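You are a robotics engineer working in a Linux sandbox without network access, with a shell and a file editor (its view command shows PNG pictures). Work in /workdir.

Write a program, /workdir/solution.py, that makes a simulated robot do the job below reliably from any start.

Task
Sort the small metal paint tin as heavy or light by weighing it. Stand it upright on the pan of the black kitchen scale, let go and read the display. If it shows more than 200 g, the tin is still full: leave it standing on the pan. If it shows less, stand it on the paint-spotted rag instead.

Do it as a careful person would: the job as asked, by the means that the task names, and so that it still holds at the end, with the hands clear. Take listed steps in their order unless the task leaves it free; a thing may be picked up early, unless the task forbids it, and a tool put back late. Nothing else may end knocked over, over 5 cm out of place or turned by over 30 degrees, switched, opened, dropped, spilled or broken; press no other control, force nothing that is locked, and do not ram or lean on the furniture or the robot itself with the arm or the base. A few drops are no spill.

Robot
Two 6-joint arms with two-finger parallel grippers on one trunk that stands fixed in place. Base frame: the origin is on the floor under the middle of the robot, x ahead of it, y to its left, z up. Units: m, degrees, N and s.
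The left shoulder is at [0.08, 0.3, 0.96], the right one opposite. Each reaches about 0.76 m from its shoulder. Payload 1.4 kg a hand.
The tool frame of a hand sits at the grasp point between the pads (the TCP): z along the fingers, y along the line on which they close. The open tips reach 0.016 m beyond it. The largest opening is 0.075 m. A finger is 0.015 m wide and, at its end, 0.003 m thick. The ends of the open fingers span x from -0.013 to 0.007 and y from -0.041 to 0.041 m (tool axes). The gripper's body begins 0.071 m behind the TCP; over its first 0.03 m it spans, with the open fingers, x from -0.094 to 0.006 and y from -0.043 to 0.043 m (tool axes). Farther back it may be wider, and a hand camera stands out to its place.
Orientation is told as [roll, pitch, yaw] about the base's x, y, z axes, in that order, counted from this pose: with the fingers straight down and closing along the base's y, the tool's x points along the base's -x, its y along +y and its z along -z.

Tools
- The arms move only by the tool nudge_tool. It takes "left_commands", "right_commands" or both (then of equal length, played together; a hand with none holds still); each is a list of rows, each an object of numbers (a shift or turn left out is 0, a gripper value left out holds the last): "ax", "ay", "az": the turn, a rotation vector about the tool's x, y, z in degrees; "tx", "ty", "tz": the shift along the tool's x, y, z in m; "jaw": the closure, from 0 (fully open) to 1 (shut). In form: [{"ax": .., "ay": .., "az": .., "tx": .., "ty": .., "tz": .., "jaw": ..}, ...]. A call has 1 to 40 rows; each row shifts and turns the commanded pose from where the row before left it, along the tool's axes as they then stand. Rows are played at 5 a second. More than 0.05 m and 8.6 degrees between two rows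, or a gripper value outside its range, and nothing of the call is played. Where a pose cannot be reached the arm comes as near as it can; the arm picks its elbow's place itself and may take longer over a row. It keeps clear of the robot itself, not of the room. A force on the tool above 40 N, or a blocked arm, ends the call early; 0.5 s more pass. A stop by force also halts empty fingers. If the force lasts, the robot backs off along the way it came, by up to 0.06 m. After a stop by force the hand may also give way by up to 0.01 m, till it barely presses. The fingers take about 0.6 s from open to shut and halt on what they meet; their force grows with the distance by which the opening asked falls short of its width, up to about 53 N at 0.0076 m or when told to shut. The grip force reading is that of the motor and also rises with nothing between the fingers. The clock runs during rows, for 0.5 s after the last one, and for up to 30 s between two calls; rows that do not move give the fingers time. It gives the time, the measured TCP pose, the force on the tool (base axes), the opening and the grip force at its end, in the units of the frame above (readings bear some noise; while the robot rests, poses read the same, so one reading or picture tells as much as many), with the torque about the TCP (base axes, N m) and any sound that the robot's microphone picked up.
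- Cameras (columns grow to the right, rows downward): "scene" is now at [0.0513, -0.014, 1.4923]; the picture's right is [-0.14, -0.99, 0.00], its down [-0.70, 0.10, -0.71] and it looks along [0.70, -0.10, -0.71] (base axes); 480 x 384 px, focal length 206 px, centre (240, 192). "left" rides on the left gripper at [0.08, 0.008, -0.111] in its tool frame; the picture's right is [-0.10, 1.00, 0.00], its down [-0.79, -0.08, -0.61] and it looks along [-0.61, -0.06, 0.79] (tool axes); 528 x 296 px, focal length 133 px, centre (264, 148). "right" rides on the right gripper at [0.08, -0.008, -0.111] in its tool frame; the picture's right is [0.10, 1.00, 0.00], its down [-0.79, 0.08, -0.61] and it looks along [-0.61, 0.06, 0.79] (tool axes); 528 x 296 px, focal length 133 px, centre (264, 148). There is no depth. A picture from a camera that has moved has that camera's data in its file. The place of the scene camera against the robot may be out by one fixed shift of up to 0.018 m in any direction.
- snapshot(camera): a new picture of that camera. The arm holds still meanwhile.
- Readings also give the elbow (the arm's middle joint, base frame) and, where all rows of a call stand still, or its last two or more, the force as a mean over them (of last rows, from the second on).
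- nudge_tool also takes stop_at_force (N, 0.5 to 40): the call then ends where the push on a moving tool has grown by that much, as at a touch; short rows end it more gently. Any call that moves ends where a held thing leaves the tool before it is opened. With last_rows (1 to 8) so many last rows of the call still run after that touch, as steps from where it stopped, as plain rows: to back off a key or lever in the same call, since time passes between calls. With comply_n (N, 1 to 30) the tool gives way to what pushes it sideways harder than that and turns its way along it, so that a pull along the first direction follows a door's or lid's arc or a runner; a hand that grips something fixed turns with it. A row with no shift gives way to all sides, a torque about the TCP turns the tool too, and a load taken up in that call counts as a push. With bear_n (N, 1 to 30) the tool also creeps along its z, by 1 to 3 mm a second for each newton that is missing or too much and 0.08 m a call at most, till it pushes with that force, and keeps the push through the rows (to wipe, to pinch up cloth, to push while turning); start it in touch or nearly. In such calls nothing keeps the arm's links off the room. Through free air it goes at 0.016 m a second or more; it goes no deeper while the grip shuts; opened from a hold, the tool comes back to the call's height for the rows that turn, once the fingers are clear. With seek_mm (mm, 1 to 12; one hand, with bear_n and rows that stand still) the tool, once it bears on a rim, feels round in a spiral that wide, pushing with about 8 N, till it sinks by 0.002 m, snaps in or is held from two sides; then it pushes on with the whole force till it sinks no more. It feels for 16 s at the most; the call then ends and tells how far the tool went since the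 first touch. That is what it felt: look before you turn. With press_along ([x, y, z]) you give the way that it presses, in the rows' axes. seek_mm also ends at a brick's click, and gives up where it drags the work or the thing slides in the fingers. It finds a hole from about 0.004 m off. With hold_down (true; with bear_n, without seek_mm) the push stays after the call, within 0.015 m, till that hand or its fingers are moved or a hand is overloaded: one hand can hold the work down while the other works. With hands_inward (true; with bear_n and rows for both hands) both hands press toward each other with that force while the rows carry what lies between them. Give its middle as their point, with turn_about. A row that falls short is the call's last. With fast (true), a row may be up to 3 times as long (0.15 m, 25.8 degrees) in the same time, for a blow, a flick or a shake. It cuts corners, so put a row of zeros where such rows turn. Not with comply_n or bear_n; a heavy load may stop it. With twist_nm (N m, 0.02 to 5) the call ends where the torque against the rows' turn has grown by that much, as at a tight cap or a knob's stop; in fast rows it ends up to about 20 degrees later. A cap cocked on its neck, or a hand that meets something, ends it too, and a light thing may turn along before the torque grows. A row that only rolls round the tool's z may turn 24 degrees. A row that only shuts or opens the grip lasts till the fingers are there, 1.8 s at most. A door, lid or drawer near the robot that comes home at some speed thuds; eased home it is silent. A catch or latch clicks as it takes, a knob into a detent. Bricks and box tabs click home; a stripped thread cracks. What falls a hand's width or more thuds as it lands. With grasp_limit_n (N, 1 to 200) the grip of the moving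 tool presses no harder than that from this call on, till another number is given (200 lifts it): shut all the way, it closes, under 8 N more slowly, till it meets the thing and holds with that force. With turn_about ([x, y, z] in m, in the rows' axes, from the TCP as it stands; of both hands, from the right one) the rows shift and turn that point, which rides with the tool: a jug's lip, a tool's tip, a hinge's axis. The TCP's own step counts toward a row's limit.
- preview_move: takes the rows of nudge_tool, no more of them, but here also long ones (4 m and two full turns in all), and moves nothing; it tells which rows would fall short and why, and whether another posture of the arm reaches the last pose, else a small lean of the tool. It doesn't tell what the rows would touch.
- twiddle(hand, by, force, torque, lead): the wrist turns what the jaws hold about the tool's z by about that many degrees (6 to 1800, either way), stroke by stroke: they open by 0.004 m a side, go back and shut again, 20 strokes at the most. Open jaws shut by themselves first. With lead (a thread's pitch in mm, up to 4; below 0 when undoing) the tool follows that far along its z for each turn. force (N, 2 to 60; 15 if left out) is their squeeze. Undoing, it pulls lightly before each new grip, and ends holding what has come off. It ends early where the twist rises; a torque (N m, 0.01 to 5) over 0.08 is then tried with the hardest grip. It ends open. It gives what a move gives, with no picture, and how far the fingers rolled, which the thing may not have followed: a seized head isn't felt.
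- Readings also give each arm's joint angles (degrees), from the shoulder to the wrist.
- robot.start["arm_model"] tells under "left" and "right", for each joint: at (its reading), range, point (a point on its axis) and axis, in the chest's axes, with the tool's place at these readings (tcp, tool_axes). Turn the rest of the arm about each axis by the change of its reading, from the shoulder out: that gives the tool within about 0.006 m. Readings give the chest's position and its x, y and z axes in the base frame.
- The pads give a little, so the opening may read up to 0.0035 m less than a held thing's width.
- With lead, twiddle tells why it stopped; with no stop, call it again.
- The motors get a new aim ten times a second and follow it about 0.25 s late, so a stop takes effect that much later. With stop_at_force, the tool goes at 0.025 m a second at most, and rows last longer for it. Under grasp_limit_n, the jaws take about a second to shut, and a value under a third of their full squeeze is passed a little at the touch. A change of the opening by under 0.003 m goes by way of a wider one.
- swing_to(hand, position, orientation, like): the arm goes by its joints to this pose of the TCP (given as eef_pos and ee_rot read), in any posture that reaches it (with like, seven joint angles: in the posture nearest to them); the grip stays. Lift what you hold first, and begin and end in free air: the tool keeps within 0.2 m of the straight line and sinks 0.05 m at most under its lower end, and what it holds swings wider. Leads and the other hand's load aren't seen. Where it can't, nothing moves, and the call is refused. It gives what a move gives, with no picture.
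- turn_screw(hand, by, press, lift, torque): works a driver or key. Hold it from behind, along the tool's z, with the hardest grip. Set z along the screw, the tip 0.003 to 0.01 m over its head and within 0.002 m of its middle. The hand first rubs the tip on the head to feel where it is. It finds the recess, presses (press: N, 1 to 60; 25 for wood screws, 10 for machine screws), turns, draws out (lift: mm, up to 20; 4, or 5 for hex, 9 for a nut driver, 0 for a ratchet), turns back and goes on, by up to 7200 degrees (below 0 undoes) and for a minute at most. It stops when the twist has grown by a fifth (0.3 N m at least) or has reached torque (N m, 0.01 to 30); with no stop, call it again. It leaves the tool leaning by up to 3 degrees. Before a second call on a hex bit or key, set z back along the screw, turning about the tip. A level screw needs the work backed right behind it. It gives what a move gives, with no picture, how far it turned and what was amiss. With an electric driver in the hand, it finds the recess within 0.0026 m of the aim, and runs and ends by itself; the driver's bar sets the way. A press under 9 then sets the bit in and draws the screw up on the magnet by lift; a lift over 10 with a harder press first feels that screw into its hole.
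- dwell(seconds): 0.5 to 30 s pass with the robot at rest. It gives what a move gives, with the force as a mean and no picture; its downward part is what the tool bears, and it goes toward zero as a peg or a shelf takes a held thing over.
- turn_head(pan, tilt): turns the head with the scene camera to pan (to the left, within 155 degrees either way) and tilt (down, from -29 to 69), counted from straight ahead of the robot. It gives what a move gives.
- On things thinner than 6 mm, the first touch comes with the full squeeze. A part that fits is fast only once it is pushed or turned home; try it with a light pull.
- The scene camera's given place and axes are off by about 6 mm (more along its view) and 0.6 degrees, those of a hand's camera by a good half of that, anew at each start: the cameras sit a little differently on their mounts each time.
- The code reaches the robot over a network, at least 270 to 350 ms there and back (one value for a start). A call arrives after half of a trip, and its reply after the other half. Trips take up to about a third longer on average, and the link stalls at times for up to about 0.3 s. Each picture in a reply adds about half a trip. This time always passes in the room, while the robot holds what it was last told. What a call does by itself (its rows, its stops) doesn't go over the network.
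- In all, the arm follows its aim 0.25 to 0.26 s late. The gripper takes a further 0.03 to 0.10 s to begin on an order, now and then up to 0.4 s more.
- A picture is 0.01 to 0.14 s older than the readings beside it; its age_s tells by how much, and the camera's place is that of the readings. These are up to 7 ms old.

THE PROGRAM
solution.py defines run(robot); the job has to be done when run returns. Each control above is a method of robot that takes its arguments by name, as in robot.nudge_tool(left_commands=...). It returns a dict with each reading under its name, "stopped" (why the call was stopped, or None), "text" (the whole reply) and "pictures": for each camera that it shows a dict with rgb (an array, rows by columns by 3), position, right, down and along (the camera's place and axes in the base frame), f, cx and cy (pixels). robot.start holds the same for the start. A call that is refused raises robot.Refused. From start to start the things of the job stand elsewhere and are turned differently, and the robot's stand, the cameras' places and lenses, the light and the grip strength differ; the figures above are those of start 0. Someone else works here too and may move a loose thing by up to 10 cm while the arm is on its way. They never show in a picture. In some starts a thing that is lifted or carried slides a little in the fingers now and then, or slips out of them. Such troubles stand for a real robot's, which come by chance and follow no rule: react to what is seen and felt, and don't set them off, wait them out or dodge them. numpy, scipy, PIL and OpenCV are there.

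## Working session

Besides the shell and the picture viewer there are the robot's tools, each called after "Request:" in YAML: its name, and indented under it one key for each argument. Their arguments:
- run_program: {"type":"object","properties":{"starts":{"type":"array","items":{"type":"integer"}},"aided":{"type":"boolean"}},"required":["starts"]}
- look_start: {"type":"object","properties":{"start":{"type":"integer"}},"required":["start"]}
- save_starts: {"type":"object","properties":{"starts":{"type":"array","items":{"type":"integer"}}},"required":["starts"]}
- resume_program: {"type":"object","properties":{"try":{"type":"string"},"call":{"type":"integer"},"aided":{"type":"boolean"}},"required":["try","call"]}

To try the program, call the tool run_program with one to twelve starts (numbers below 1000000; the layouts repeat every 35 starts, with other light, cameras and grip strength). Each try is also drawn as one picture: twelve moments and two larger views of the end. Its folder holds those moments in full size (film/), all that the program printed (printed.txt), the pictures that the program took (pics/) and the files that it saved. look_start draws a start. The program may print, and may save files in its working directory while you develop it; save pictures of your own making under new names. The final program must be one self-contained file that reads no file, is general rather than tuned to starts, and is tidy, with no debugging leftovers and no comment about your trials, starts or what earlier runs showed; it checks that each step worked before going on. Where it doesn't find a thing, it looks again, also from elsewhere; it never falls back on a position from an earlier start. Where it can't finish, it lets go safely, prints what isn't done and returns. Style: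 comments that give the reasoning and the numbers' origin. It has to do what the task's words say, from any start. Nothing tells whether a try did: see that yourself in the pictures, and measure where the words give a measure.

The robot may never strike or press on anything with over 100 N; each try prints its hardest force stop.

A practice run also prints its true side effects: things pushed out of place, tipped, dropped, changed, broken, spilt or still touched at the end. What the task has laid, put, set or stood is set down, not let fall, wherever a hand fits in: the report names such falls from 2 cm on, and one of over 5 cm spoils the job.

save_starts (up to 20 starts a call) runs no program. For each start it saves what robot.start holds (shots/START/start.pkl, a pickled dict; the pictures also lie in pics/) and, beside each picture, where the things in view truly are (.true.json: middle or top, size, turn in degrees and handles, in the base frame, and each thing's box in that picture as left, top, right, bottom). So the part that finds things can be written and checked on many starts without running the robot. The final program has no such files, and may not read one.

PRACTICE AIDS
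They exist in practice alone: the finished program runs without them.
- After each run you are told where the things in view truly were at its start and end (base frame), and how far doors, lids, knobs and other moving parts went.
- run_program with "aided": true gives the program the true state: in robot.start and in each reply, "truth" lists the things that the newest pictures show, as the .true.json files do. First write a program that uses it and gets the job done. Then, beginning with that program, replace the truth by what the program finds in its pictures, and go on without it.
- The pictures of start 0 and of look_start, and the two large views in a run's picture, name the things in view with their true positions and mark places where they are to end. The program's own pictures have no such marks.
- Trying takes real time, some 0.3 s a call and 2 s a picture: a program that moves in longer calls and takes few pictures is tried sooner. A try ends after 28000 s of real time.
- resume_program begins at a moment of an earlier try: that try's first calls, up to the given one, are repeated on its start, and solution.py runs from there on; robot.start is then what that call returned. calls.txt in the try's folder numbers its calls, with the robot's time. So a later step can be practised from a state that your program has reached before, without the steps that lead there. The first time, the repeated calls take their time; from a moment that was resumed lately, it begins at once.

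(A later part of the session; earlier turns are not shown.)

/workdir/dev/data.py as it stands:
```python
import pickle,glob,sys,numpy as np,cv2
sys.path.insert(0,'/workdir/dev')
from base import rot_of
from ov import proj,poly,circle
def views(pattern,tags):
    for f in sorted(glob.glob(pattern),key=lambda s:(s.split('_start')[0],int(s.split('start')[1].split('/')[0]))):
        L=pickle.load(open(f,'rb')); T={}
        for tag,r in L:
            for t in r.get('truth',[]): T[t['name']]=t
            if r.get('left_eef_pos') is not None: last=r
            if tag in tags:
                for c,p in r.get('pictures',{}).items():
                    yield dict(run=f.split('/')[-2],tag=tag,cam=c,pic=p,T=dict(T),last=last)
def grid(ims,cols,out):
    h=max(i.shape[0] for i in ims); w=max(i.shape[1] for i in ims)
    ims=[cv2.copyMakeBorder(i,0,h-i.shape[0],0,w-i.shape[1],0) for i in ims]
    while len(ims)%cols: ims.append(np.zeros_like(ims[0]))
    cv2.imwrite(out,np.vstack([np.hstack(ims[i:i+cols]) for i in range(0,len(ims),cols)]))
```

Request:
run_program:
  starts: [1,3,9,10,14,17]
  aided: true

```text
start 1: the program ran to its end; ended at 188 s after 113 calls; force stops 0; side effects: none; picture: runs/012_start1/film.png
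truly, at the start (base frame, m): small enamel tin middle [0.609, 0.094, 0.905], turned 142.0 degrees; kitchen scale pan top [0.587, -0.14, 0.888], turned -90.0 degrees; measuring jug middle [0.549, 0.38, 0.942], turned 90.0 degrees; paint palette middle [0.549, 0.2, 0.875], turned 0.0 degrees; kitchen scale middle [0.569, -0.14, 0.879], turned -90.0 degrees; painted sheet middle [0.63, -0.46, 0.87], its own corners [[0.696, -0.57, 0.87], [0.711, -0.36, 0.871], [0.564, -0.35, 0.87], [0.549, -0.56, 0.87]], 100% lying open; lid middle [0.609, 0.094, 0.943], turned 142.0 degrees; left cupboard door middle [0.509, 0.299, 0.491], turned to 0.0 degrees (shut 0.0, open 108.0)
truly, at the end (base frame, m): small enamel tin middle [0.597, -0.141, 0.923], turned 119.0 degrees; kitchen scale pan top [0.587, -0.14, 0.888], turned -90.0 degrees; kitchen scale tare button middle [0.483, -0.195, 0.889], slid to -0.0 (shut 0.0, open 0.002); measuring jug middle [0.549, 0.38, 0.942], turned 90.0 degrees; paint palette middle [0.549, 0.2, 0.875], turned 0.0 degrees; lid middle [0.597, -0.141, 0.961], turned 119.0 degrees; kitchen scale middle [0.569, -0.14, 0.879], turned -90.0 degrees; painted sheet middle [0.63, -0.46, 0.87], its own corners [[0.696, -0.57, 0.87], [0.711, -0.36, 0.871], [0.564, -0.35, 0.87], [0.549, -0.56, 0.87]], 100% lying open
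truly, parts that move: left cupboard door turns from 0 (shut) to 108 (open) degrees: 0 at the start, 0 to 0 on the way, 0 at the end; kitchen scale tare button slides from 0 (shut) to 2 (open) mm: -0 at the start, -0 to -0 on the way, -0 at the end; right cupboard door turns from 0 (shut) to 108 (open) degrees: 0 at the start, 0 to 0 on the way, 0 at the end
Once more: the display gives no clear weight: [None, None, None, None]
Once more: the hand camera doesn't see the tin where it was
The tin weighs 314

start 3: the program ran to its end; ended at 202 s after 94 calls; force stops 0; side effects: none; picture: runs/012_start3/film.png
truly, at the start (base frame, m): small enamel tin middle [0.698, 0.101, 0.905], turned 97.0 degrees; kitchen scale pan top [0.738, -0.128, 0.888], turned -90.0 degrees; kitchen scale tare button middle [0.634, -0.183, 0.889], slid to -0.0 (shut 0.0, open 0.002); painted sheet middle [0.68, -0.41, 0.87], its own corners [[0.746, -0.52, 0.87], [0.761, -0.31, 0.871], [0.614, -0.3, 0.87], [0.599, -0.51, 0.87]], 100% lying open; paint palette middle [0.7, 0.212, 0.875], turned 0.0 degrees; measuring jug middle [0.7, 0.393, 0.942], turned 90.0 degrees; lid middle [0.698, 0.101, 0.943], turned 97.0 degrees; kitchen scale middle [0.72, -0.128, 0.879], turned -90.0 degrees; left cupboard door middle [0.559, 0.349, 0.491], turned to 0.0 degrees (shut 0.0, open 108.0)
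truly, at the end (base frame, m): small enamel tin middle [0.641, 0.043, 0.905], turned 96.0 degrees; kitchen scale pan top [0.738, -0.128, 0.888], turned -90.0 degrees; kitchen scale tare button middle [0.634, -0.183, 0.889], slid to -0.0 (shut 0.0, open 0.002); measuring jug middle [0.7, 0.393, 0.942], turned 90.0 degrees; painted sheet middle [0.68, -0.41, 0.87], its own corners [[0.746, -0.52, 0.87], [0.761, -0.31, 0.871], [0.614, -0.3, 0.87], [0.599, -0.51, 0.87]], 100% lying open; paint palette middle [0.7, 0.212, 0.875], turned 0.0 degrees; lid middle [0.641, 0.043, 0.943], turned 96.0 degrees; kitchen scale middle [0.72, -0.128, 0.879], turned -90.0 degrees
truly, parts that move: kitchen scale tare button slides from 0 (shut) to 2 (open) mm: -0 at the start, -0 to -0 on the way, -0 at the end; left cupboard door turns from 0 (shut) to 108 (open) degrees: 0 at the start, 0 to 0 on the way, 0 at the end; right cupboard door turns from 0 (shut) to 108 (open) degrees: 0 at the start, 0 to 0 on the way, 0 at the end
Once more: the hand camera doesn't see the tin where it was
Once more: the hand camera doesn't see the tin where it was
Once more: the hand camera doesn't see the tin where it was
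Once more: the hand camera doesn't see the tin where it was
Once more: the hand camera doesn't see the tin where it was
The tin weighs None

start 9: the program ran to its end; ended at 146 s after 87 calls; force stops 0; side effects: none; picture: runs/012_start9/film.png
truly, at the start (base frame, m): small enamel tin middle [0.679, 0.052, 0.905], turned -43.0 degrees; kitchen scale pan top [0.688, -0.139, 0.888], turned -90.0 degrees; kitchen scale tare button middle [0.584, -0.194, 0.889], slid to -0.0 (shut 0.0, open 0.002); painted sheet middle [0.63, -0.41, 0.87], its own corners [[0.696, -0.52, 0.87], [0.711, -0.31, 0.871], [0.564, -0.3, 0.87], [0.549, -0.51, 0.87]], 100% lying open; measuring jug middle [0.65, 0.381, 0.942], turned 90.0 degrees; paint palette middle [0.65, 0.201, 0.875], turned 0.0 degrees; kitchen scale middle [0.67, -0.139, 0.879], turned -90.0 degrees; lid middle [0.679, 0.052, 0.943], turned -43.0 degrees; left cupboard door middle [0.509, 0.349, 0.491], turned to 0.0 degrees (shut 0.0, open 108.0); top drawer middle [0.694, -0.57, 0.744], slid to 0.0 (shut 0.0, open 0.445)
truly, at the end (base frame, m): small enamel tin middle [0.681, -0.142, 0.923], turned -65.0 degrees; kitchen scale pan top [0.688, -0.139, 0.888], turned -90.0 degrees; kitchen scale tare button middle [0.584, -0.194, 0.889], slid to -0.0 (shut 0.0, open 0.002); measuring jug middle [0.65, 0.381, 0.942], turned 90.0 degrees; painted sheet middle [0.63, -0.41, 0.87], its own corners [[0.696, -0.52, 0.87], [0.711, -0.31, 0.871], [0.564, -0.3, 0.87], [0.549, -0.51, 0.87]], 100% lying open; paint palette middle [0.65, 0.201, 0.875], turned 0.0 degrees; lid middle [0.681, -0.142, 0.961], turned -65.0 degrees; kitchen scale middle [0.67, -0.139, 0.879], turned -90.0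 degrees
truly, parts that move: kitchen scale tare button slides from 0 (shut) to 2 (open) mm: -0 at the start, -0 to -0 on the way, -0 at the end; left cupboard door turns from 0 (shut) to 108 (open) degrees: 0 at the start, 0 to 0 on the way, 0 at the end; top drawer slides from 0 (shut) to 445 (open) mm: 0 at the start, 0 to 0 on the way, 0 at the end; right cupboard door turns from 0 (shut) to 108 (open) degrees: 0 at the start, 0 to 0 on the way, 0 at the end
The tin weighs 314

start 10: the program ran to its end; ended at 81 s after 44 calls; force stops 0; side effects: none; picture: runs/012_start10/film.png
truly, at the start (base frame, m): small enamel tin middle [0.618, 0.1, 0.905], turned 24.0 degrees; kitchen scale pan top [0.605, -0.14, 0.888], turned -90.0 degrees; measuring jug middle [0.567, 0.38, 0.942], turned 90.0 degrees; paint palette middle [0.567, 0.2, 0.875], turned 0.0 degrees; kitchen scale middle [0.587, -0.14, 0.879], turned -90.0 degrees; painted sheet middle [0.63, -0.46, 0.87], its own corners [[0.696, -0.57, 0.87], [0.711, -0.36, 0.871], [0.564, -0.35, 0.87], [0.549, -0.56, 0.87]], 100% lying open; lid middle [0.618, 0.1, 0.943], turned 24.0 degrees; left cupboard door middle [0.509, 0.299, 0.491], turned to 0.0 degrees (shut 0.0, open 108.0)
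truly, at the end (base frame, m): small enamel tin middle [0.593, -0.13, 0.923], turned 5.0 degrees; kitchen scale pan top [0.605, -0.14, 0.888], turned -90.0 degrees; kitchen scale tare button middle [0.501, -0.195, 0.889], slid to -0.0 (shut 0.0, open 0.002); measuring jug middle [0.567, 0.38, 0.942], turned 90.0 degrees; paint palette middle [0.567, 0.2, 0.875], turned 0.0 degrees; lid middle [0.593, -0.13, 0.961], turned 5.0 degrees; kitchen scale middle [0.587, -0.14, 0.879], turned -90.0 degrees; painted sheet middle [0.63, -0.46, 0.87], its own corners [[0.696, -0.57, 0.87], [0.711, -0.36, 0.871], [0.564, -0.35, 0.87], [0.549, -0.56, 0.87]], 100% lying open
truly, parts that move: left cupboard door turns from 0 (shut) to 108 (open) degrees: 0 at the start, 0 to 0 on the way, 0 at the end; kitchen scale tare button slides from 0 (shut) to 2 (open) mm: -0 at the start, -0 to -0 on the way, -0 at the end
The tin weighs 314

start 14: the program ran to its end; ended at 157 s after 93 calls; force stops 0; side effects: none; picture: runs/012_start14/film.png
truly, at the start (base frame, m): small enamel tin middle [0.668, 0.06, 0.905], turned 124.0 degrees; kitchen scale pan top [0.639, -0.09, 0.888], turned -90.0 degrees; kitchen scale tare button middle [0.535, -0.145, 0.889], slid to -0.0 (shut 0.0, open 0.002); paint palette middle [0.601, 0.25, 0.875], turned 0.0 degrees; measuring jug middle [0.601, 0.43, 0.942], turned 90.0 degrees; painted sheet middle [0.68, -0.41, 0.87], its own corners [[0.746, -0.52, 0.87], [0.761, -0.31, 0.871], [0.614, -0.3, 0.87], [0.599, -0.51, 0.87]], 100% lying open; kitchen scale middle [0.621, -0.09, 0.879], turned -90.0 degrees; lid middle [0.668, 0.06, 0.943], turned 124.0 degrees; left cupboard door middle [0.559, 0.349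, 0.491], turned to 0.0 degrees (shut 0.0, open 108.0)
truly, at the end (base frame, m): small enamel tin middle [0.636, -0.088, 0.923], turned 111.0 degrees; kitchen scale pan top [0.639, -0.09, 0.888], turned -90.0 degrees; kitchen scale tare button middle [0.535, -0.145, 0.889], slid to -0.0 (shut 0.0, open 0.002); measuring jug middle [0.601, 0.43, 0.942], turned 90.0 degrees; paint palette middle [0.601, 0.25, 0.875], turned 0.0 degrees; lid middle [0.636, -0.088, 0.961], turned 111.0 degrees; kitchen scale middle [0.621, -0.09, 0.879], turned -90.0 degrees; painted sheet middle [0.68, -0.41, 0.87], its own corners [[0.746, -0.52, 0.87], [0.761, -0.31, 0.871], [0.614, -0.3, 0.87], [0.599, -0.51, 0.87]], 100% lying open
truly, parts that move: kitchen scale tare button slides from 0 (shut) to 2 (open) mm: -0 at the start, -0 to -0 on the way, -0 at the end; left cupboard door turns from 0 (shut) to 108 (open) degrees: 0 at the start, 0 to 0 on the way, 0 at the end; right cupboard door turns from 0 (shut) to 108 (open) degrees: 0 at the start, 0 to 0 on the way, 0 at the end
Once more: the tin overhangs the pan
The tin weighs 314

start 17: the program ran to its end; ended at 33 s after 10 calls; force stops 0; side effects: none; picture: runs/012_start17/film.png
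truly, at the start (base frame, m): small enamel tin middle [0.747, 0.17, 0.905], turned 138.0 degrees; kitchen scale pan top [0.695, -0.04, 0.888], turned -90.0 degrees; paint palette middle [0.657, 0.3, 0.875], turned 0.0 degrees; kitchen scale tare button middle [0.591, -0.095, 0.889], slid to -0.0 (shut 0.0, open 0.002); painted sheet middle [0.68, -0.36, 0.87], its own corners [[0.746, -0.47, 0.87], [0.761, -0.26, 0.871], [0.614, -0.25, 0.87], [0.599, -0.46, 0.87]], 100% lying open; measuring jug middle [0.657, 0.48, 0.942], turned 90.0 degrees; lid middle [0.747, 0.17, 0.943], turned 138.0 degrees; kitchen scale middle [0.677, -0.04, 0.879], turned -90.0 degrees; top drawer middle [0.744, -0.52, 0.744], slid to 0.0 (shut 0.0, open 0.445); left cupboard door middle [0.559, 0.399, 0.491], turned to 0.0 degrees (shut 0.0, open 108.0)
truly, at the end (base frame, m): small enamel tin middle [0.747, 0.17, 0.905], turned 138.0 degrees; kitchen scale pan top [0.695, -0.04, 0.888], turned -90.0 degrees; kitchen scale tare button middle [0.591, -0.095, 0.889], slid to -0.0 (shut 0.0, open 0.002); paint palette middle [0.657, 0.3, 0.875], turned 0.0 degrees; measuring jug middle [0.657, 0.48, 0.942], turned 90.0 degrees; painted sheet middle [0.68, -0.36, 0.87], its own corners [[0.746, -0.47, 0.87], [0.761, -0.26, 0.871], [0.614, -0.25, 0.87], [0.599, -0.46, 0.87]], 100% lying open; lid middle [0.747, 0.17, 0.943], turned 138.0 degrees; kitchen scale middle [0.677, -0.04, 0.879], turned -90.0 degrees
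truly, parts that move: kitchen scale tare button slides from 0 (shut) to 2 (open) mm: -0 at the start, -0 to -0 on the way, -0 at the end; top drawer slides from 0 (shut) to 445 (open) mm: 0 at the start, 0 to 0 on the way, 0 at the end; left cupboard door turns from 0 (shut) to 108 (open) degrees: 0 at the start, 0 to 0 on the way, 0 at the end
Once more: no arm reaches that far
Once more: no arm reaches that far
Once more: no arm reaches that far
Once more: no arm reaches that far
Once more: no arm reaches that far
Once more: no arm reaches that far
The tin weighs None
```

```bash
cd /workdir && for s in 1 3; do echo == $s; cat runs/012_start$s/notes.txt; done
```

```text
== 1
  7  14.3 tin l rel [ 135.6   20.7 -130.8] ax [-1.8 -0.6] 4.80 z 1.0182 w 0.0750 true [0.609, 0.094, 0.905] 0
  8  14.3 head scale 1.08 d [-0.  0.  0.] tin 2.85 [604.7  74.7 870. ]
  8  14.3 plan ('left', 60, array([ 567.3, -148.2,  888. ])) off [10.8 14.1 17.4]
 10  20.8 tin l rel [ 60.8   3.6 -48.3] ax [-1.1  0.4] 3.85 z 0.9357 w 0.0750 true [0.609, 0.094, 0.905] 0
 12  23.2 tin l rel [ 60.5  -2.9 -48.2] ax [-0.5  0.1] 3.87 z 0.9354 w 0.0750 true [0.609, 0.094, 0.905] 0
 14  25.3 tin l rel [ 61.9  -3.7 -45.8] ax [-0.4  0.5] 3.81 z 0.9332 w 0.0750 true [0.609, 0.094, 0.905] 0
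 16  27.7 tin l rel [ 65.5   0.1 -45.6] ax [-0.6  0.4] 3.81 z 0.9341 w 0.0750 true [0.609, 0.094, 0.905] 0
 18  29.9 tin l rel [ 65.5   1.2 -55.6] ax [-0.9  0.4] 3.79 z 0.9441 w 0.0750 true [0.609, 0.094, 0.905] 0
 20  32.2 tin l rel [ 65.1   1.5 -56.5] ax [-0.8 -0.2] 3.83 z 0.9449 w 0.0750 true [0.609, 0.094, 0.905] 0
 22  34.5 tin l rel [ 64.5  -0.6 -53.4] ax [-0.5 -0. ] 3.86 z 0.9403 w 0.0750 true [0.609, 0.094, 0.905] 0
 24  37.4 tin l rel [ 27.6  -2.  -51.3] ax [-0.7 -0.8] 3.99 z 0.9372 w 0.0750 true [0.609, 0.094, 0.905] 0
 26  39.6 tin l rel [ 27.6   0.7 -51.5] ax [-0.6 -1.7] 3.99 z 0.9373 w 0.0750 true [0.609, 0.094, 0.905] 0
 28  42.9 tin l rel [ -5.8  -0.7 -53.3] ax [ 0.3 -0.4] 4.05 z 0.9374 w 0.0750 true [0.609, 0.094, 0.905] 0
 30  45.5 tin l rel [ -5.7   0.3 -53.5] ax [ 0.6 -0.1] 4.03 z 0.9374 w 0.0703 true [0.61, 0.095, 0.906] 0
 32  48.5 lifted z 0.9651 load 1.96 true [0.604, 0.097, 0.931] 2
 35  51.6 lifted z 0.9779 load 3.36 true [0.608, 0.094, 0.943] 0
 37  55.6 tin l rel [ -5.2  -0.2 -53.4] ax [ 0. -2.] 4.22 z 0.9832 w 0.0703 true [0.576, -0.124, 0.945] 0
 38  55.6 head scale 0.81 d [4.1 2.2 0. ] tin 2.70 [ 578.8 -146.3  888. ]
 39  62.0 down z 0.9633 cmd 0.9594 exp 0.9554 xy [ 1.1 -1.8]
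 40  63.6 down z 0.9635 cmd 0.9534 exp 0.9554 xy [ 3.4 -1.1]
 45  71.1 read sc 0.84 tin 4.19 [-21.7  32.5   9.8] None true [0.576, -0.125, 0.923] 0[0.587, -0.14, 0.888]
 47  74.4 read sc 0.72 tin 3.97 [-25.2  34.    9.7] None true [0.576, -0.125, 0.923] 0[0.587, -0.14, 0.888]
 49  78.2 read sc 0.83 tin 4.03 [-20.1  31.    8.6] None true [0.576, -0.125, 0.923] 0[0.587, -0.14, 0.888]
 51  82.2 read sc 0.82 tin 4.56 [-27.3  34.5  13.1] None true [0.576, -0.125, 0.923] 0[0.587, -0.14, 0.888]
 57  96.5 tin r rel [ 137.7   14.5 -132.5] ax [ 3.7 -1.6] 3.57 z 1.0335 w 0.0750 true [0.576, -0.125, 0.923] 0
 58  96.5 head scale 0.81 d [-0.3 -1.1  0. ] tin 3.90 [ 571.  -144.7  888. ]
 58  96.5 plan ('right', 45, array([ 586.5, -161.6,  888. ])) off [ 4.4 18.6 13. ]
 60 103.2 tin r rel [ 60.8   4.6 -52.6] ax [ 3.6 -0.9] 3.17 z 0.9481 w 0.0750 true [0.576, -0.125, 0.923] 0
 62 105.5 tin r rel [ 63.6   1.4 -42.7] ax [ 4.  -0.8] 3.12 z 0.9385 w 0.0750 true [0.576, -0.125, 0.923] 0
 64 108.3 tin r rel [ 26.5   2.1 -43. ] ax [-2.  -0.1] 3.21 z 0.9407 w 0.0750 true [0.576, -0.125, 0.923] 0
 66 110.6 tin r rel [ 26.1   0.7 -41.7] ax [-2.1 -0.3] 3.29 z 0.9398 w 0.0750 true [0.576, -0.125, 0.923] 0
 68 112.8 tin r rel [ 31.4   0.5 -38.1] ax [-2.6 -1.1] 2.46 z 0.9376 w 0.0750 true [0.576, -0.125, 0.923] 0
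 76 128.7 tin r rel [ 128.    -3.4 -145.7] ax [ 5.6 -1.2] 3.90 z 1.0463 w 0.0750 true [0.576, -0.125, 0.923] 0
 77 128.7 head scale 0.93 d [ 0.6 -0.4  0. ] tin 3.90 [ 571.  -144.7  888. ]
 77 128.7 plan ('right', 45, array([ 586.4, -161.5,  888. ])) off [ 2.4 18.2 12.6]
 79 135.8 tin r rel [ 63.5   5.1 -49. ] ax [ 3.2 -0.3] 3.10 z 0.9451 w 0.0750 true [0.576, -0.125, 0.923] 0
 81 138.1 tin r rel [ 62.    4.1 -50.6] ax [ 3.7 -0.8] 3.13 z 0.9461 w 0.0750 true [0.576, -0.125, 0.923] 0
 83 140.3 tin r rel [ 60.1   0.5 -48.2] ax [ 3.8 -0.4] 3.18 z 0.9438 w 0.0750 true [0.576, -0.125, 0.923] 0
 85 143.1 tin r rel [ 26.    2.5 -47.4] ax [ 6.6 -0.7] 3.16 z 0.9403 w 0.0750 true [0.576, -0.125, 0.923] 0
 87 145.4 tin r rel [ 25.9   0.5 -47.7] ax [ 8.1 -1.1] 3.03 z 0.9400 w 0.0750 true [0.576, -0.125, 0.923] 0
 89 149.0 tin r rel [-17.8   2.1 -38.5] ax [ 3.6 -1.2] 3.18 z 0.9369 w 0.0750 true [0.576, -0.125, 0.923] 0
 91 151.8 tin r rel [-12.9   0.3 -40.1] ax [-1.6 -0.5] 3.27 z 0.9370 w 0.0700 true [0.576, -0.126, 0.924] 0
 93 154.4 lifted z 0.9523 load 1.96 true [0.574, -0.127, 0.937] 1
 95 156.1 lifted z 0.9598 load 3.02 true [0.575, -0.126, 0.945] 1
 97 158.0 tin r rel [-17.3   0.4 -37.4] ax [ 0.7 -1.2] 3.41 z 0.9613 w 0.0700 true [0.591, -0.143, 0.947] 0
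 98 158.0 head scale 0.92 d [0.5 1.1 0. ] tin 2.47 [818.2  32.4 870. ]
 99 164.3 down z 0.9406 cmd 0.9410 exp 0.9370 xy [0.2 1. ]
100 165.8 down z 0.9386 cmd 0.9350 exp 0.9370 xy [ 1.6 -0.1]
101 167.4 down z 0.9379 cmd 0.9290 exp 0.9370 xy [5.5 3.4]
106 174.5 read sc 0.99 tin 3.21 [ 6.9 -1.9  2.7] 314 true [0.597, -0.141, 0.923] 0[0.587, -0.14, 0.888]
108 177.7 read sc 0.93 tin 2.94 [-3.9 -5.2  6. ] 314 true [0.597, -0.141, 0.923] 0[0.587, -0.14, 0.888]
== 3
  7  16.4 tin l rel [ 137.8  -19.2 -136.2] ax [-2.2 -2. ] 5.10 z 1.0196 w 0.0753 true [0.698, 0.101, 0.905] 0
  8  16.4 head scale 1.06 d [0.2 0.  0. ] tin 3.76 [700. 115. 870.]
  8  16.4 plan ('left', 60, array([645.,  55., 870.])) off [  3.1 -17.6  13.4]
 10  23.3 tin l rel [ 63.1   0.4 -47.4] ax [-0.7 -0.7] 4.16 z 0.9303 w 0.0753 true [0.698, 0.101, 0.905] 0
 12  26.1 tin l rel [ 26.    3.5 -51.6] ax [-0.4 -1.9] 4.12 z 0.9333 w 0.0753 true [0.698, 0.101, 0.905] 0
 14  28.5 tin l rel [ 25.2   0.8 -54.4] ax [ 2.8 -1.2] 4.12 z 0.9343 w 0.0753 true [0.698, 0.101, 0.905] 0
 16  31.0 tin l rel [ 23.7   0.4 -47.9] ax [ 2.2 -0.9] 4.22 z 0.9285 w 0.0753 true [0.698, 0.101, 0.905] 0
 18  34.4 tin l rel [ -8.1   0.7 -51.1] ax [ 0.8 -0.7] 4.36 z 0.9313 w 0.0753 true [0.698, 0.101, 0.905] 0
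 20  37.2 tin l rel [ -8.5   1.7 -51.4] ax [ 1.3 -0.7] 4.35 z 0.9314 w 0.0706 true [0.698, 0.102, 0.905] 0
 22  40.7 lifted z 0.9780 load 1.96 true [0.695, 0.103, 0.949] 1
 24  42.7 lifted z 0.9680 load 1.46 true [0.696, 0.103, 0.941] 1
 28  48.2 tin l rel [ -8.2   3.2 -52.4] ax [-9.2 -1.6] 3.89 z 0.9722 w 0.0690 true [0.639, 0.043, 0.943] 5
 29  48.2 head scale 1.05 d [0.1 0.  0. ] tin 2.87 [671.9  59.7 870. ]
 30  55.4 down z 0.9348 cmd 0.9354 exp 0.9314 xy [-0.7  0.3]
 31  56.9 down z 0.9344 cmd 0.9294 exp 0.9314 xy [ 2.  -0.4]
 32  58.7 down z 0.9340 cmd 0.9234 exp 0.9314 xy [ 3.7 -1.5]
 42  79.3 tin r rel [ 122.3   -8.7 -140.9] ax [-0.7 -0.7] 4.06 z 1.0195 w 0.0750 true [0.641, 0.043, 0.905] 0
 43  79.3 head scale 0.43 d [-94.8  54.4   0. ] tin 3.04 [641.4  60.9 870. ]
 43  79.3 plan ('right', 60, array([ 720.5, -120.3,  888. ])) off [ -2.9 -11.7   8.6]
 45  86.0 tin r rel [ 69.9  -0.5 -52.1] ax [ 0.6 -1. ] 2.60 z 0.9298 w 0.0750 true [0.641, 0.043, 0.905] 0
 53 104.9 tin r rel [ 129.7   -1.2 -150.1] ax [-0.4 -1. ] 4.17 z 1.0289 w 0.0750 true [0.641, 0.043, 0.905] 0
 54 104.9 head scale 0.62 d [-2.3 22.6  0. ] tin 4.18 [642.8  56.4 870. ]
 54 104.9 plan ('right', 60, array([ 720.5, -120.4,  888. ])) off [ -4.4 -12.7   8.8]
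 56 112.0 tin r rel [ 70.4   2.4 -50.4] ax [ 0.3 -1.7] 2.65 z 0.9284 w 0.0750 true [0.641, 0.043, 0.905] 0
 64 130.9 tin r rel [ 133.5    0.6 -150. ] ax [-0.8 -0.8] 4.17 z 1.0281 w 0.0750 true [0.641, 0.043, 0.905] 0
 65 130.9 head scale 0.62 d [-2.5 23.4  0. ] tin 3.98 [642.7  56.1 870. ]
 65 130.9 plan ('right', 60, array([ 720.5, -120.3,  888. ])) off [ -2.4 -11.2   8.1]
 67 138.1 tin r rel [ 69.6   0.5 -51. ] ax [ 0.6 -0. ] 2.52 z 0.9289 w 0.0750 true [0.641, 0.043, 0.905] 0
 75 157.2 tin r rel [ 130.5   -0.5 -148.1] ax [-0.5 -1. ] 4.22 z 1.0264 w 0.0750 true [0.641, 0.043, 0.905] 0
 76 157.2 head scale 0.38 d [174.7  -0.3   0. ] tin 4.20 [642.7  56.5 870. ]
 76 157.2 plan ('right', 60, array([ 720.5, -120.3,  888. ])) off [ -2.4 -11.4   8.3]
 78 164.1 tin r rel [ 67.8   1.9 -51.4] ax [1.1 0.3] 2.61 z 0.9291 w 0.0750 true [0.641, 0.043, 0.905] 0
 86 183.2 tin r rel [ 128.7    0.1 -149.9] ax [-0.4 -1.1] 4.18 z 1.0279 w 0.0750 true [0.641, 0.043, 0.905] 0
 87 183.2 head scale 0.62 d [-3.3 24.1  0. ] tin 4.22 [642.8  56.6 870. ]
 87 183.2 plan ('right', 60, array([ 720.7, -120.3,  888. ])) off [ -3.4 -12.1   8. ]
 89 190.2 tin r rel [ 68.8   0.6 -51.1] ax [ 0.4 -0.9] 2.54 z 0.9291 w 0.0750 true [0.641, 0.043, 0.905] 0
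```

```bash
cd /workdir && for s in 9 10 14; do echo == $s; cat runs/012_start$s/notes.txt | grep -v ' down '; done
```

```text
== 9
  7  16.3 tin l rel [ 125.3    9.4 -149.3] ax [-0.1  1. ] 5.18 z 1.0200 w 0.0748 true [0.679, 0.052, 0.905] 0
  8  16.3 head scale 1.09 d [-0.1 -0.   0. ] tin 2.81 [682.1  38.  870. ]
  8  16.3 plan ('left', 57, array([600.,  -5., 870.])) off [-1.5 11.2  0.7]
 10  22.9 tin l rel [ 65.9   0.6 -42.1] ax [0.  4.3] 4.15 z 0.9167 w 0.0748 true [0.679, 0.052, 0.905] 0
 12  25.3 tin l rel [ 66.2  -4.2 -42.2] ax [0.7 4.3] 4.10 z 0.9170 w 0.0748 true [0.679, 0.052, 0.905] 0
 14  27.8 tin l rel [ 65.8  -4.7 -42.8] ax [0.8 4.4] 4.08 z 0.9178 w 0.0748 true [0.679, 0.052, 0.905] 0
 16  30.5 tin l rel [ 22.9  -3.9 -48.6] ax [2.5 1.6] 4.37 z 0.9225 w 0.0748 true [0.679, 0.052, 0.905] 0
 18  32.7 tin l rel [ 22.4  -3.1 -48.6] ax [2.2 1.5] 4.34 z 0.9227 w 0.0748 true [0.679, 0.052, 0.905] 0
 20  35.1 tin l rel [ 22.6  -1.7 -49.1] ax [2.3 1.8] 4.32 z 0.9229 w 0.0748 true [0.679, 0.052, 0.905] 0
 22  38.3 tin l rel [ -7.   -1.7 -47.4] ax [3.1 3.3] 4.49 z 0.9214 w 0.0748 true [0.679, 0.052, 0.905] 0
 24  40.5 tin l rel [ -7.3  -2.5 -47.6] ax [3.  3.6] 4.50 z 0.9215 w 0.0711 true [0.679, 0.051, 0.905] 0
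 26  43.5 lifted z 0.9536 load 1.96 true [0.676, 0.052, 0.937] 2
 29  46.5 lifted z 0.9655 load 2.80 true [0.677, 0.051, 0.947] 0
 32  50.3 tin l rel [ -8.2  -3.1 -47.9] ax [3.9 3.9] 4.47 z 0.9602 w 0.0711 true [0.596, 0.007, 0.942] 1
 33  50.3 head scale 1.00 d [-0.2  0.1  0. ] tin 2.86 [620.7  -7.4 870. ]
 46  80.0 tin r rel [ 146.3   17.1 -144. ] ax [-3.1  1.1] 4.84 z 1.0188 w 0.0749 true [0.6, 0.006, 0.905] 0
 47  80.0 head scale 0.70 d [-1.6  8.7  0. ] tin 4.69 [602.9  -8.6 870. ]
 47  80.0 plan ('right', 54, array([ 677.9, -157.1,  888. ])) off [ 6.1 20.9  4.8]
 49  86.9 tin r rel [ 66.1   1.8 -40. ] ax [-3.1  2.5] 3.46 z 0.9184 w 0.0749 true [0.6, 0.006, 0.905] 0
 51  89.2 tin r rel [ 67.4  -2.8 -39.4] ax [-2.1  3.2] 3.45 z 0.9192 w 0.0749 true [0.6, 0.006, 0.905] 0
 53  91.5 tin r rel [ 69.7  -2.6 -47.5] ax [-0.4  3.5] 3.57 z 0.9264 w 0.0749 true [0.6, 0.006, 0.905] 0
 55  94.2 tin r rel [ 25.7  -3.7 -45.9] ax [-4.5  2.6] 3.62 z 0.9245 w 0.0749 true [0.6, 0.006, 0.905] 0
 57  96.7 tin r rel [ 25.9  -3.3 -47.6] ax [-3.4  1.8] 3.74 z 0.9251 w 0.0749 true [0.6, 0.006, 0.905] 0
 59  99.0 tin r rel [ 25.7  -3.1 -46.8] ax [-4.1  1.9] 3.65 z 0.9248 w 0.0749 true [0.6, 0.006, 0.905] 0
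 61 101.3 tin r rel [ 25.6  -1.4 -46. ] ax [-6.   2.2] 3.60 z 0.9249 w 0.0749 true [0.6, 0.006, 0.905] 0
 63 104.5 tin r rel [ -1.6  -0.6 -46.1] ax [-6.4  1.2] 3.64 z 0.9256 w 0.0749 true [0.6, 0.006, 0.905] 0
 65 107.3 tin r rel [ -2.1  -1.1 -46.6] ax [-5.4  0.9] 3.70 z 0.9256 w 0.0706 true [0.601, 0.005, 0.905] 0
 67 110.4 lifted z 0.9536 load 1.96 true [0.596, 0.002, 0.931] 2
 69 112.3 lifted z 0.9710 load 3.36 true [0.603, 0.006, 0.948] 1
 71 115.7 tin r rel [ -3.8  -2.1 -49.4] ax [1.5 3.2] 3.89 z 0.9702 w 0.0705 true [0.675, -0.143, 0.95] 1
 72 115.7 head scale 0.91 d [-0.1 -3.9  0. ] tin 2.42 [ 694.1 -160.4  888. ]
 80 131.8 read sc 1.02 tin 4.07 [-9.  -3.1  2.4] 314 true [0.681, -0.142, 0.923] 0[0.688, -0.139, 0.888]
 82 135.3 read sc 1.01 tin 3.96 [-8.6 -2.5 -0.6] 314 true [0.681, -0.142, 0.923] 0[0.688, -0.139, 0.888]
== 10
  7  14.7 tin l rel [ 130.9   -3.2 -153.1] ax [ 0.  -0.7] 5.06 z 1.0172 w 0.0750 true [0.618, 0.1, 0.905] 0
  8  14.7 head scale 1.02 d [-0.   0.1  0. ] tin 3.61 [618.6 103.7 870. ]
  8  14.7 plan ('left', 60, array([ 591.1, -121.8,  888. ])) off [-2.5 -4.5 -5.9]
 10  21.6 tin l rel [ 71.9  -0.3 -45.2] ax [ 1.2 -0.3] 4.12 z 0.9101 w 0.0750 true [0.618, 0.1, 0.905] 0
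 12  24.6 tin l rel [ 27.6   3.2 -46.9] ax [ 2.5 -0.2] 4.20 z 0.9121 w 0.0750 true [0.618, 0.1, 0.905] 0
 14  26.9 tin l rel [ 27.6   0.9 -46.5] ax [ 2.9 -1.1] 4.28 z 0.9116 w 0.0750 true [0.618, 0.1, 0.905] 0
 16  30.3 tin l rel [-11.6   2.4 -47.2] ax [4.1 0. ] 4.55 z 0.9134 w 0.0750 true [0.618, 0.1, 0.905] 0
 18  33.2 tin l rel [-11.8   1.1 -47.5] ax [ 4.4 -0.1] 4.56 z 0.9137 w 0.0702 true [0.618, 0.099, 0.906] 0
 20  36.4 lifted z 0.9410 load 1.96 true [0.614, 0.1, 0.931] 2
 23  39.7 lifted z 0.9561 load 3.37 true [0.618, 0.099, 0.946] 0
 27  46.3 tin l rel [-11.9   1.  -47.1] ax [ 3.5 -1.1] 4.56 z 0.9517 w 0.0702 true [0.591, -0.129, 0.938] 0
 28  46.3 head scale 0.77 d [1.5 1.4 0. ] tin 2.46 [820.1  54.  870. ]
 35  61.6 read sc 0.89 tin 4.30 [-18.3  21.3   5.4] 314 true [0.593, -0.13, 0.923] 0[0.605, -0.14, 0.888]
 37  65.2 read sc 0.81 tin 4.46 [-16.   12.    0.1] None true [0.593, -0.13, 0.923] 0[0.605, -0.14, 0.888]
 39  68.8 read sc 0.90 tin 4.47 [-18.7  23.2   3.9] 314 true [0.593, -0.13, 0.923] 0[0.605, -0.14, 0.888]
== 14
  7  14.8 tin l rel [ 134.   -21.3 -150.9] ax [ 0.4 -1.4] 5.05 z 1.0191 w 0.0752 true [0.668, 0.06, 0.905] 0
  8  14.8 head scale 1.00 d [-0.1  0.1  0. ] tin 4.43 [674.3  85.9 870. ]
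  8  14.8 plan ('left', 60, array([627.5, -53.4, 888. ])) off [ -5.4 -21.2  -1.8]
 10  21.4 tin l rel [ 73.   -5.4 -45.3] ax [0.6 0.4] 3.92 z 0.9147 w 0.0752 true [0.668, 0.06, 0.905] 0
 12  23.9 tin l rel [ 72.6   1.7 -44.5] ax [0.5 0.5] 3.92 z 0.9138 w 0.0752 true [0.668, 0.06, 0.905] 0
 14  26.2 tin l rel [ 65.4   3.4 -47.6] ax [-0.   0.9] 4.04 z 0.9170 w 0.0752 true [0.668, 0.06, 0.905] 0
 16  28.6 tin l rel [ 65.8  -2.9 -47.2] ax [0.4 1.1] 4.08 z 0.9166 w 0.0752 true [0.668, 0.06, 0.905] 0
 18  31.0 tin l rel [ 65.2  -2.7 -47.2] ax [0.5 1.1] 4.09 z 0.9168 w 0.0752 true [0.668, 0.06, 0.905] 0
 20  33.4 tin l rel [ 65.1  -2.  -47.6] ax [0.5 1.1] 4.12 z 0.9169 w 0.0752 true [0.668, 0.06, 0.905] 0
 22  36.1 tin l rel [ 23.9   0.5 -48.3] ax [ 2.  -0.5] 4.39 z 0.9179 w 0.0752 true [0.668, 0.06, 0.905] 0
 24  39.4 tin l rel [ -8.5  -0.4 -48.3] ax [3.3 1.2] 4.58 z 0.9179 w 0.0752 true [0.668, 0.06, 0.905] 0
 26  42.2 tin l rel [ -8.7   0.4 -48.5] ax [3.4 1.1] 4.47 z 0.9181 w 0.0705 true [0.668, 0.06, 0.906] 0
 28  45.6 lifted z 0.9423 load 1.96 true [0.663, 0.062, 0.928] 3
 30  47.6 lifted z 0.9604 load 3.54 true [0.669, 0.059, 0.945] 0
 33  52.2 tin l rel [ -8.3   1.8 -48.4] ax [ 2.5 -1.4] 4.44 z 0.9616 w 0.0705 true [0.62, -0.082, 0.946] 0
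 34  52.2 head scale 0.68 d [4.7 1.3 0. ] tin 2.41 [632.3 -55.1 888. ]
 42  68.6 read sc 0.82 tin 4.08 [-30.9  21.7   9.7] 314 true [0.623, -0.083, 0.923] 0[0.639, -0.09, 0.888]
 44  72.2 read sc 0.75 tin 3.79 [-35.8  25.8  10.1] None true [0.623, -0.083, 0.923] 0[0.639, -0.09, 0.888]
 52  90.9 tin r rel [ 118.   -13.4 -132. ] ax [ 3.1 -0.3] 4.12 z 1.0382 w 0.0750 true [0.623, -0.083, 0.923] 0
 53  90.9 head scale 0.77 d [-0.3 -0.4  0. ] tin 2.52 [626.5 -53.1 888. ]
 53  90.9 plan ('right', 48, array([641.6, -65.4, 888. ])) off [ -5.5 -17.5  18.2]
 55  97.8 tin r rel [ 66.6  -1.1 -50.2] ax [ 2.9 -0.5] 3.17 z 0.9498 w 0.0750 true [0.623, -0.083, 0.923] 0
 57 100.2 tin r rel [ 61.5  -2.4 -45.2] ax [2.2 0.8] 3.06 z 0.9451 w 0.0750 true [0.623, -0.083, 0.923] 0
 59 102.8 tin r rel [ 62.   -0.2 -44.6] ax [1.6 0.1] 3.27 z 0.9448 w 0.0750 true [0.623, -0.083, 0.923] 0
 61 105.6 tin r rel [ 26.6   0.3 -50.1] ax [5.2 0.6] 3.78 z 0.9465 w 0.0750 true [0.623, -0.083, 0.923] 0
 63 108.1 tin r rel [ 21.9   2.8 -46.4] ax [5.6 0.2] 3.75 z 0.9431 w 0.0750 true [0.623, -0.083, 0.923] 0
 65 110.4 tin r rel [ 21.2   0.4 -46.2] ax [ 4.8 -0.1] 3.88 z 0.9432 w 0.0750 true [0.623, -0.083, 0.923] 0
 67 113.8 tin r rel [-13.   -1.4 -42.6] ax [1.7 0.2] 3.47 z 0.9435 w 0.0750 true [0.623, -0.083, 0.923] 0
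 69 116.7 tin r rel [-12.6  -0.  -42.5] ax [0.8 0.2] 3.55 z 0.9437 w 0.0703 true [0.622, -0.082, 0.923] 0
 71 119.7 lifted z 0.9577 load 1.96 true [0.619, -0.083, 0.937] 2
 73 121.5 lifted z 0.9626 load 3.03 true [0.623, -0.081, 0.94] 0
 77 125.9 tin r rel [ -8.6  -0.6 -44. ] ax [-1.9  0.1] 3.50 z 0.9604 w 0.0703 true [0.635, -0.088, 0.938] 1
 78 125.9 head scale 0.88 d [ 4.7 -0.6  0. ] tin 2.26 [652.  -56.5 888. ]
 86 142.3 read sc 0.94 tin 3.42 [-5.5  0.6  2.8] 314 true [0.636, -0.088, 0.923] 0[0.639, -0.09, 0.888]
 88 145.9 read sc 0.89 tin 3.13 [-15.8  -2.8   4.6] 314 true [0.636, -0.088, 0.923] 0[0.639, -0.09, 0.888]
```

```bash
cd /workdir && python - <<'E'
import pickle,sys,cv2,numpy as np
sys.path.insert(0,'dev')
from data import grid
L=pickle.load(open('runs/012_start1/calls.pkl','rb'))
m=L[0][2]['arm_model']['left']
for k in m: print(k,m[k])
ims=[]
def g(run,i):
    L=pickle.load(open(f'runs/{run}/calls.pkl','rb'))
    p=list(L[i][2]['pictures'].values())[0]
    return cv2.resize(p['rgb'][...,::-1],None,fx=1.2,fy=1.2,interpolation=cv2.INTER_CUBIC)
for run,i in [('012_start1',45),('012_start1',49),('012_start1',68),('012_start3',45),('012_start14',44),('012_start1',37)]:
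    ims.append(g(run,i))
grid(ims,2,'view/a.png')
E
```

```text
at [-0.28, 26.65, 0.0, 93.1, 59.76, 89.63, -0.28]
range [[-148.0, 173.0], [-88.0, 118.0], [0.0, 0.0], [2.0, 175.0], [-88.0, 88.0], [2.0, 178.0], [-118.0, 118.0]]
point [[0.06, 0.3, -0.0409], [0.08, 0.3001, 0.0], [0.08, 0.3001, 0.0], [0.1984, 0.3007, 0.236], [0.4409, 0.3019, 0.1664], [0.481, 0.3021, 0.0928], [0.4418, 0.3017, 0.0572]]
axis [[0.0, 0.0, -1.0], [-0.005, 1.0, 0.0], [0.0, 0.0, 0.0], [-0.005, 1.0, 0.0], [-0.005, 1.0, 0.0], [1.0, 0.005, 0.0085], [-0.0085, 0.0065, 0.9999]]
slides [False, False, False, False, False, False, False]
tcp [0.3989, 0.3008, -0.0742]
tool_axes [[-1.0, 0.0, -0.0085], [0.0, 1.0, -0.0065], [0.0085, -0.0065, -0.9999]]
```

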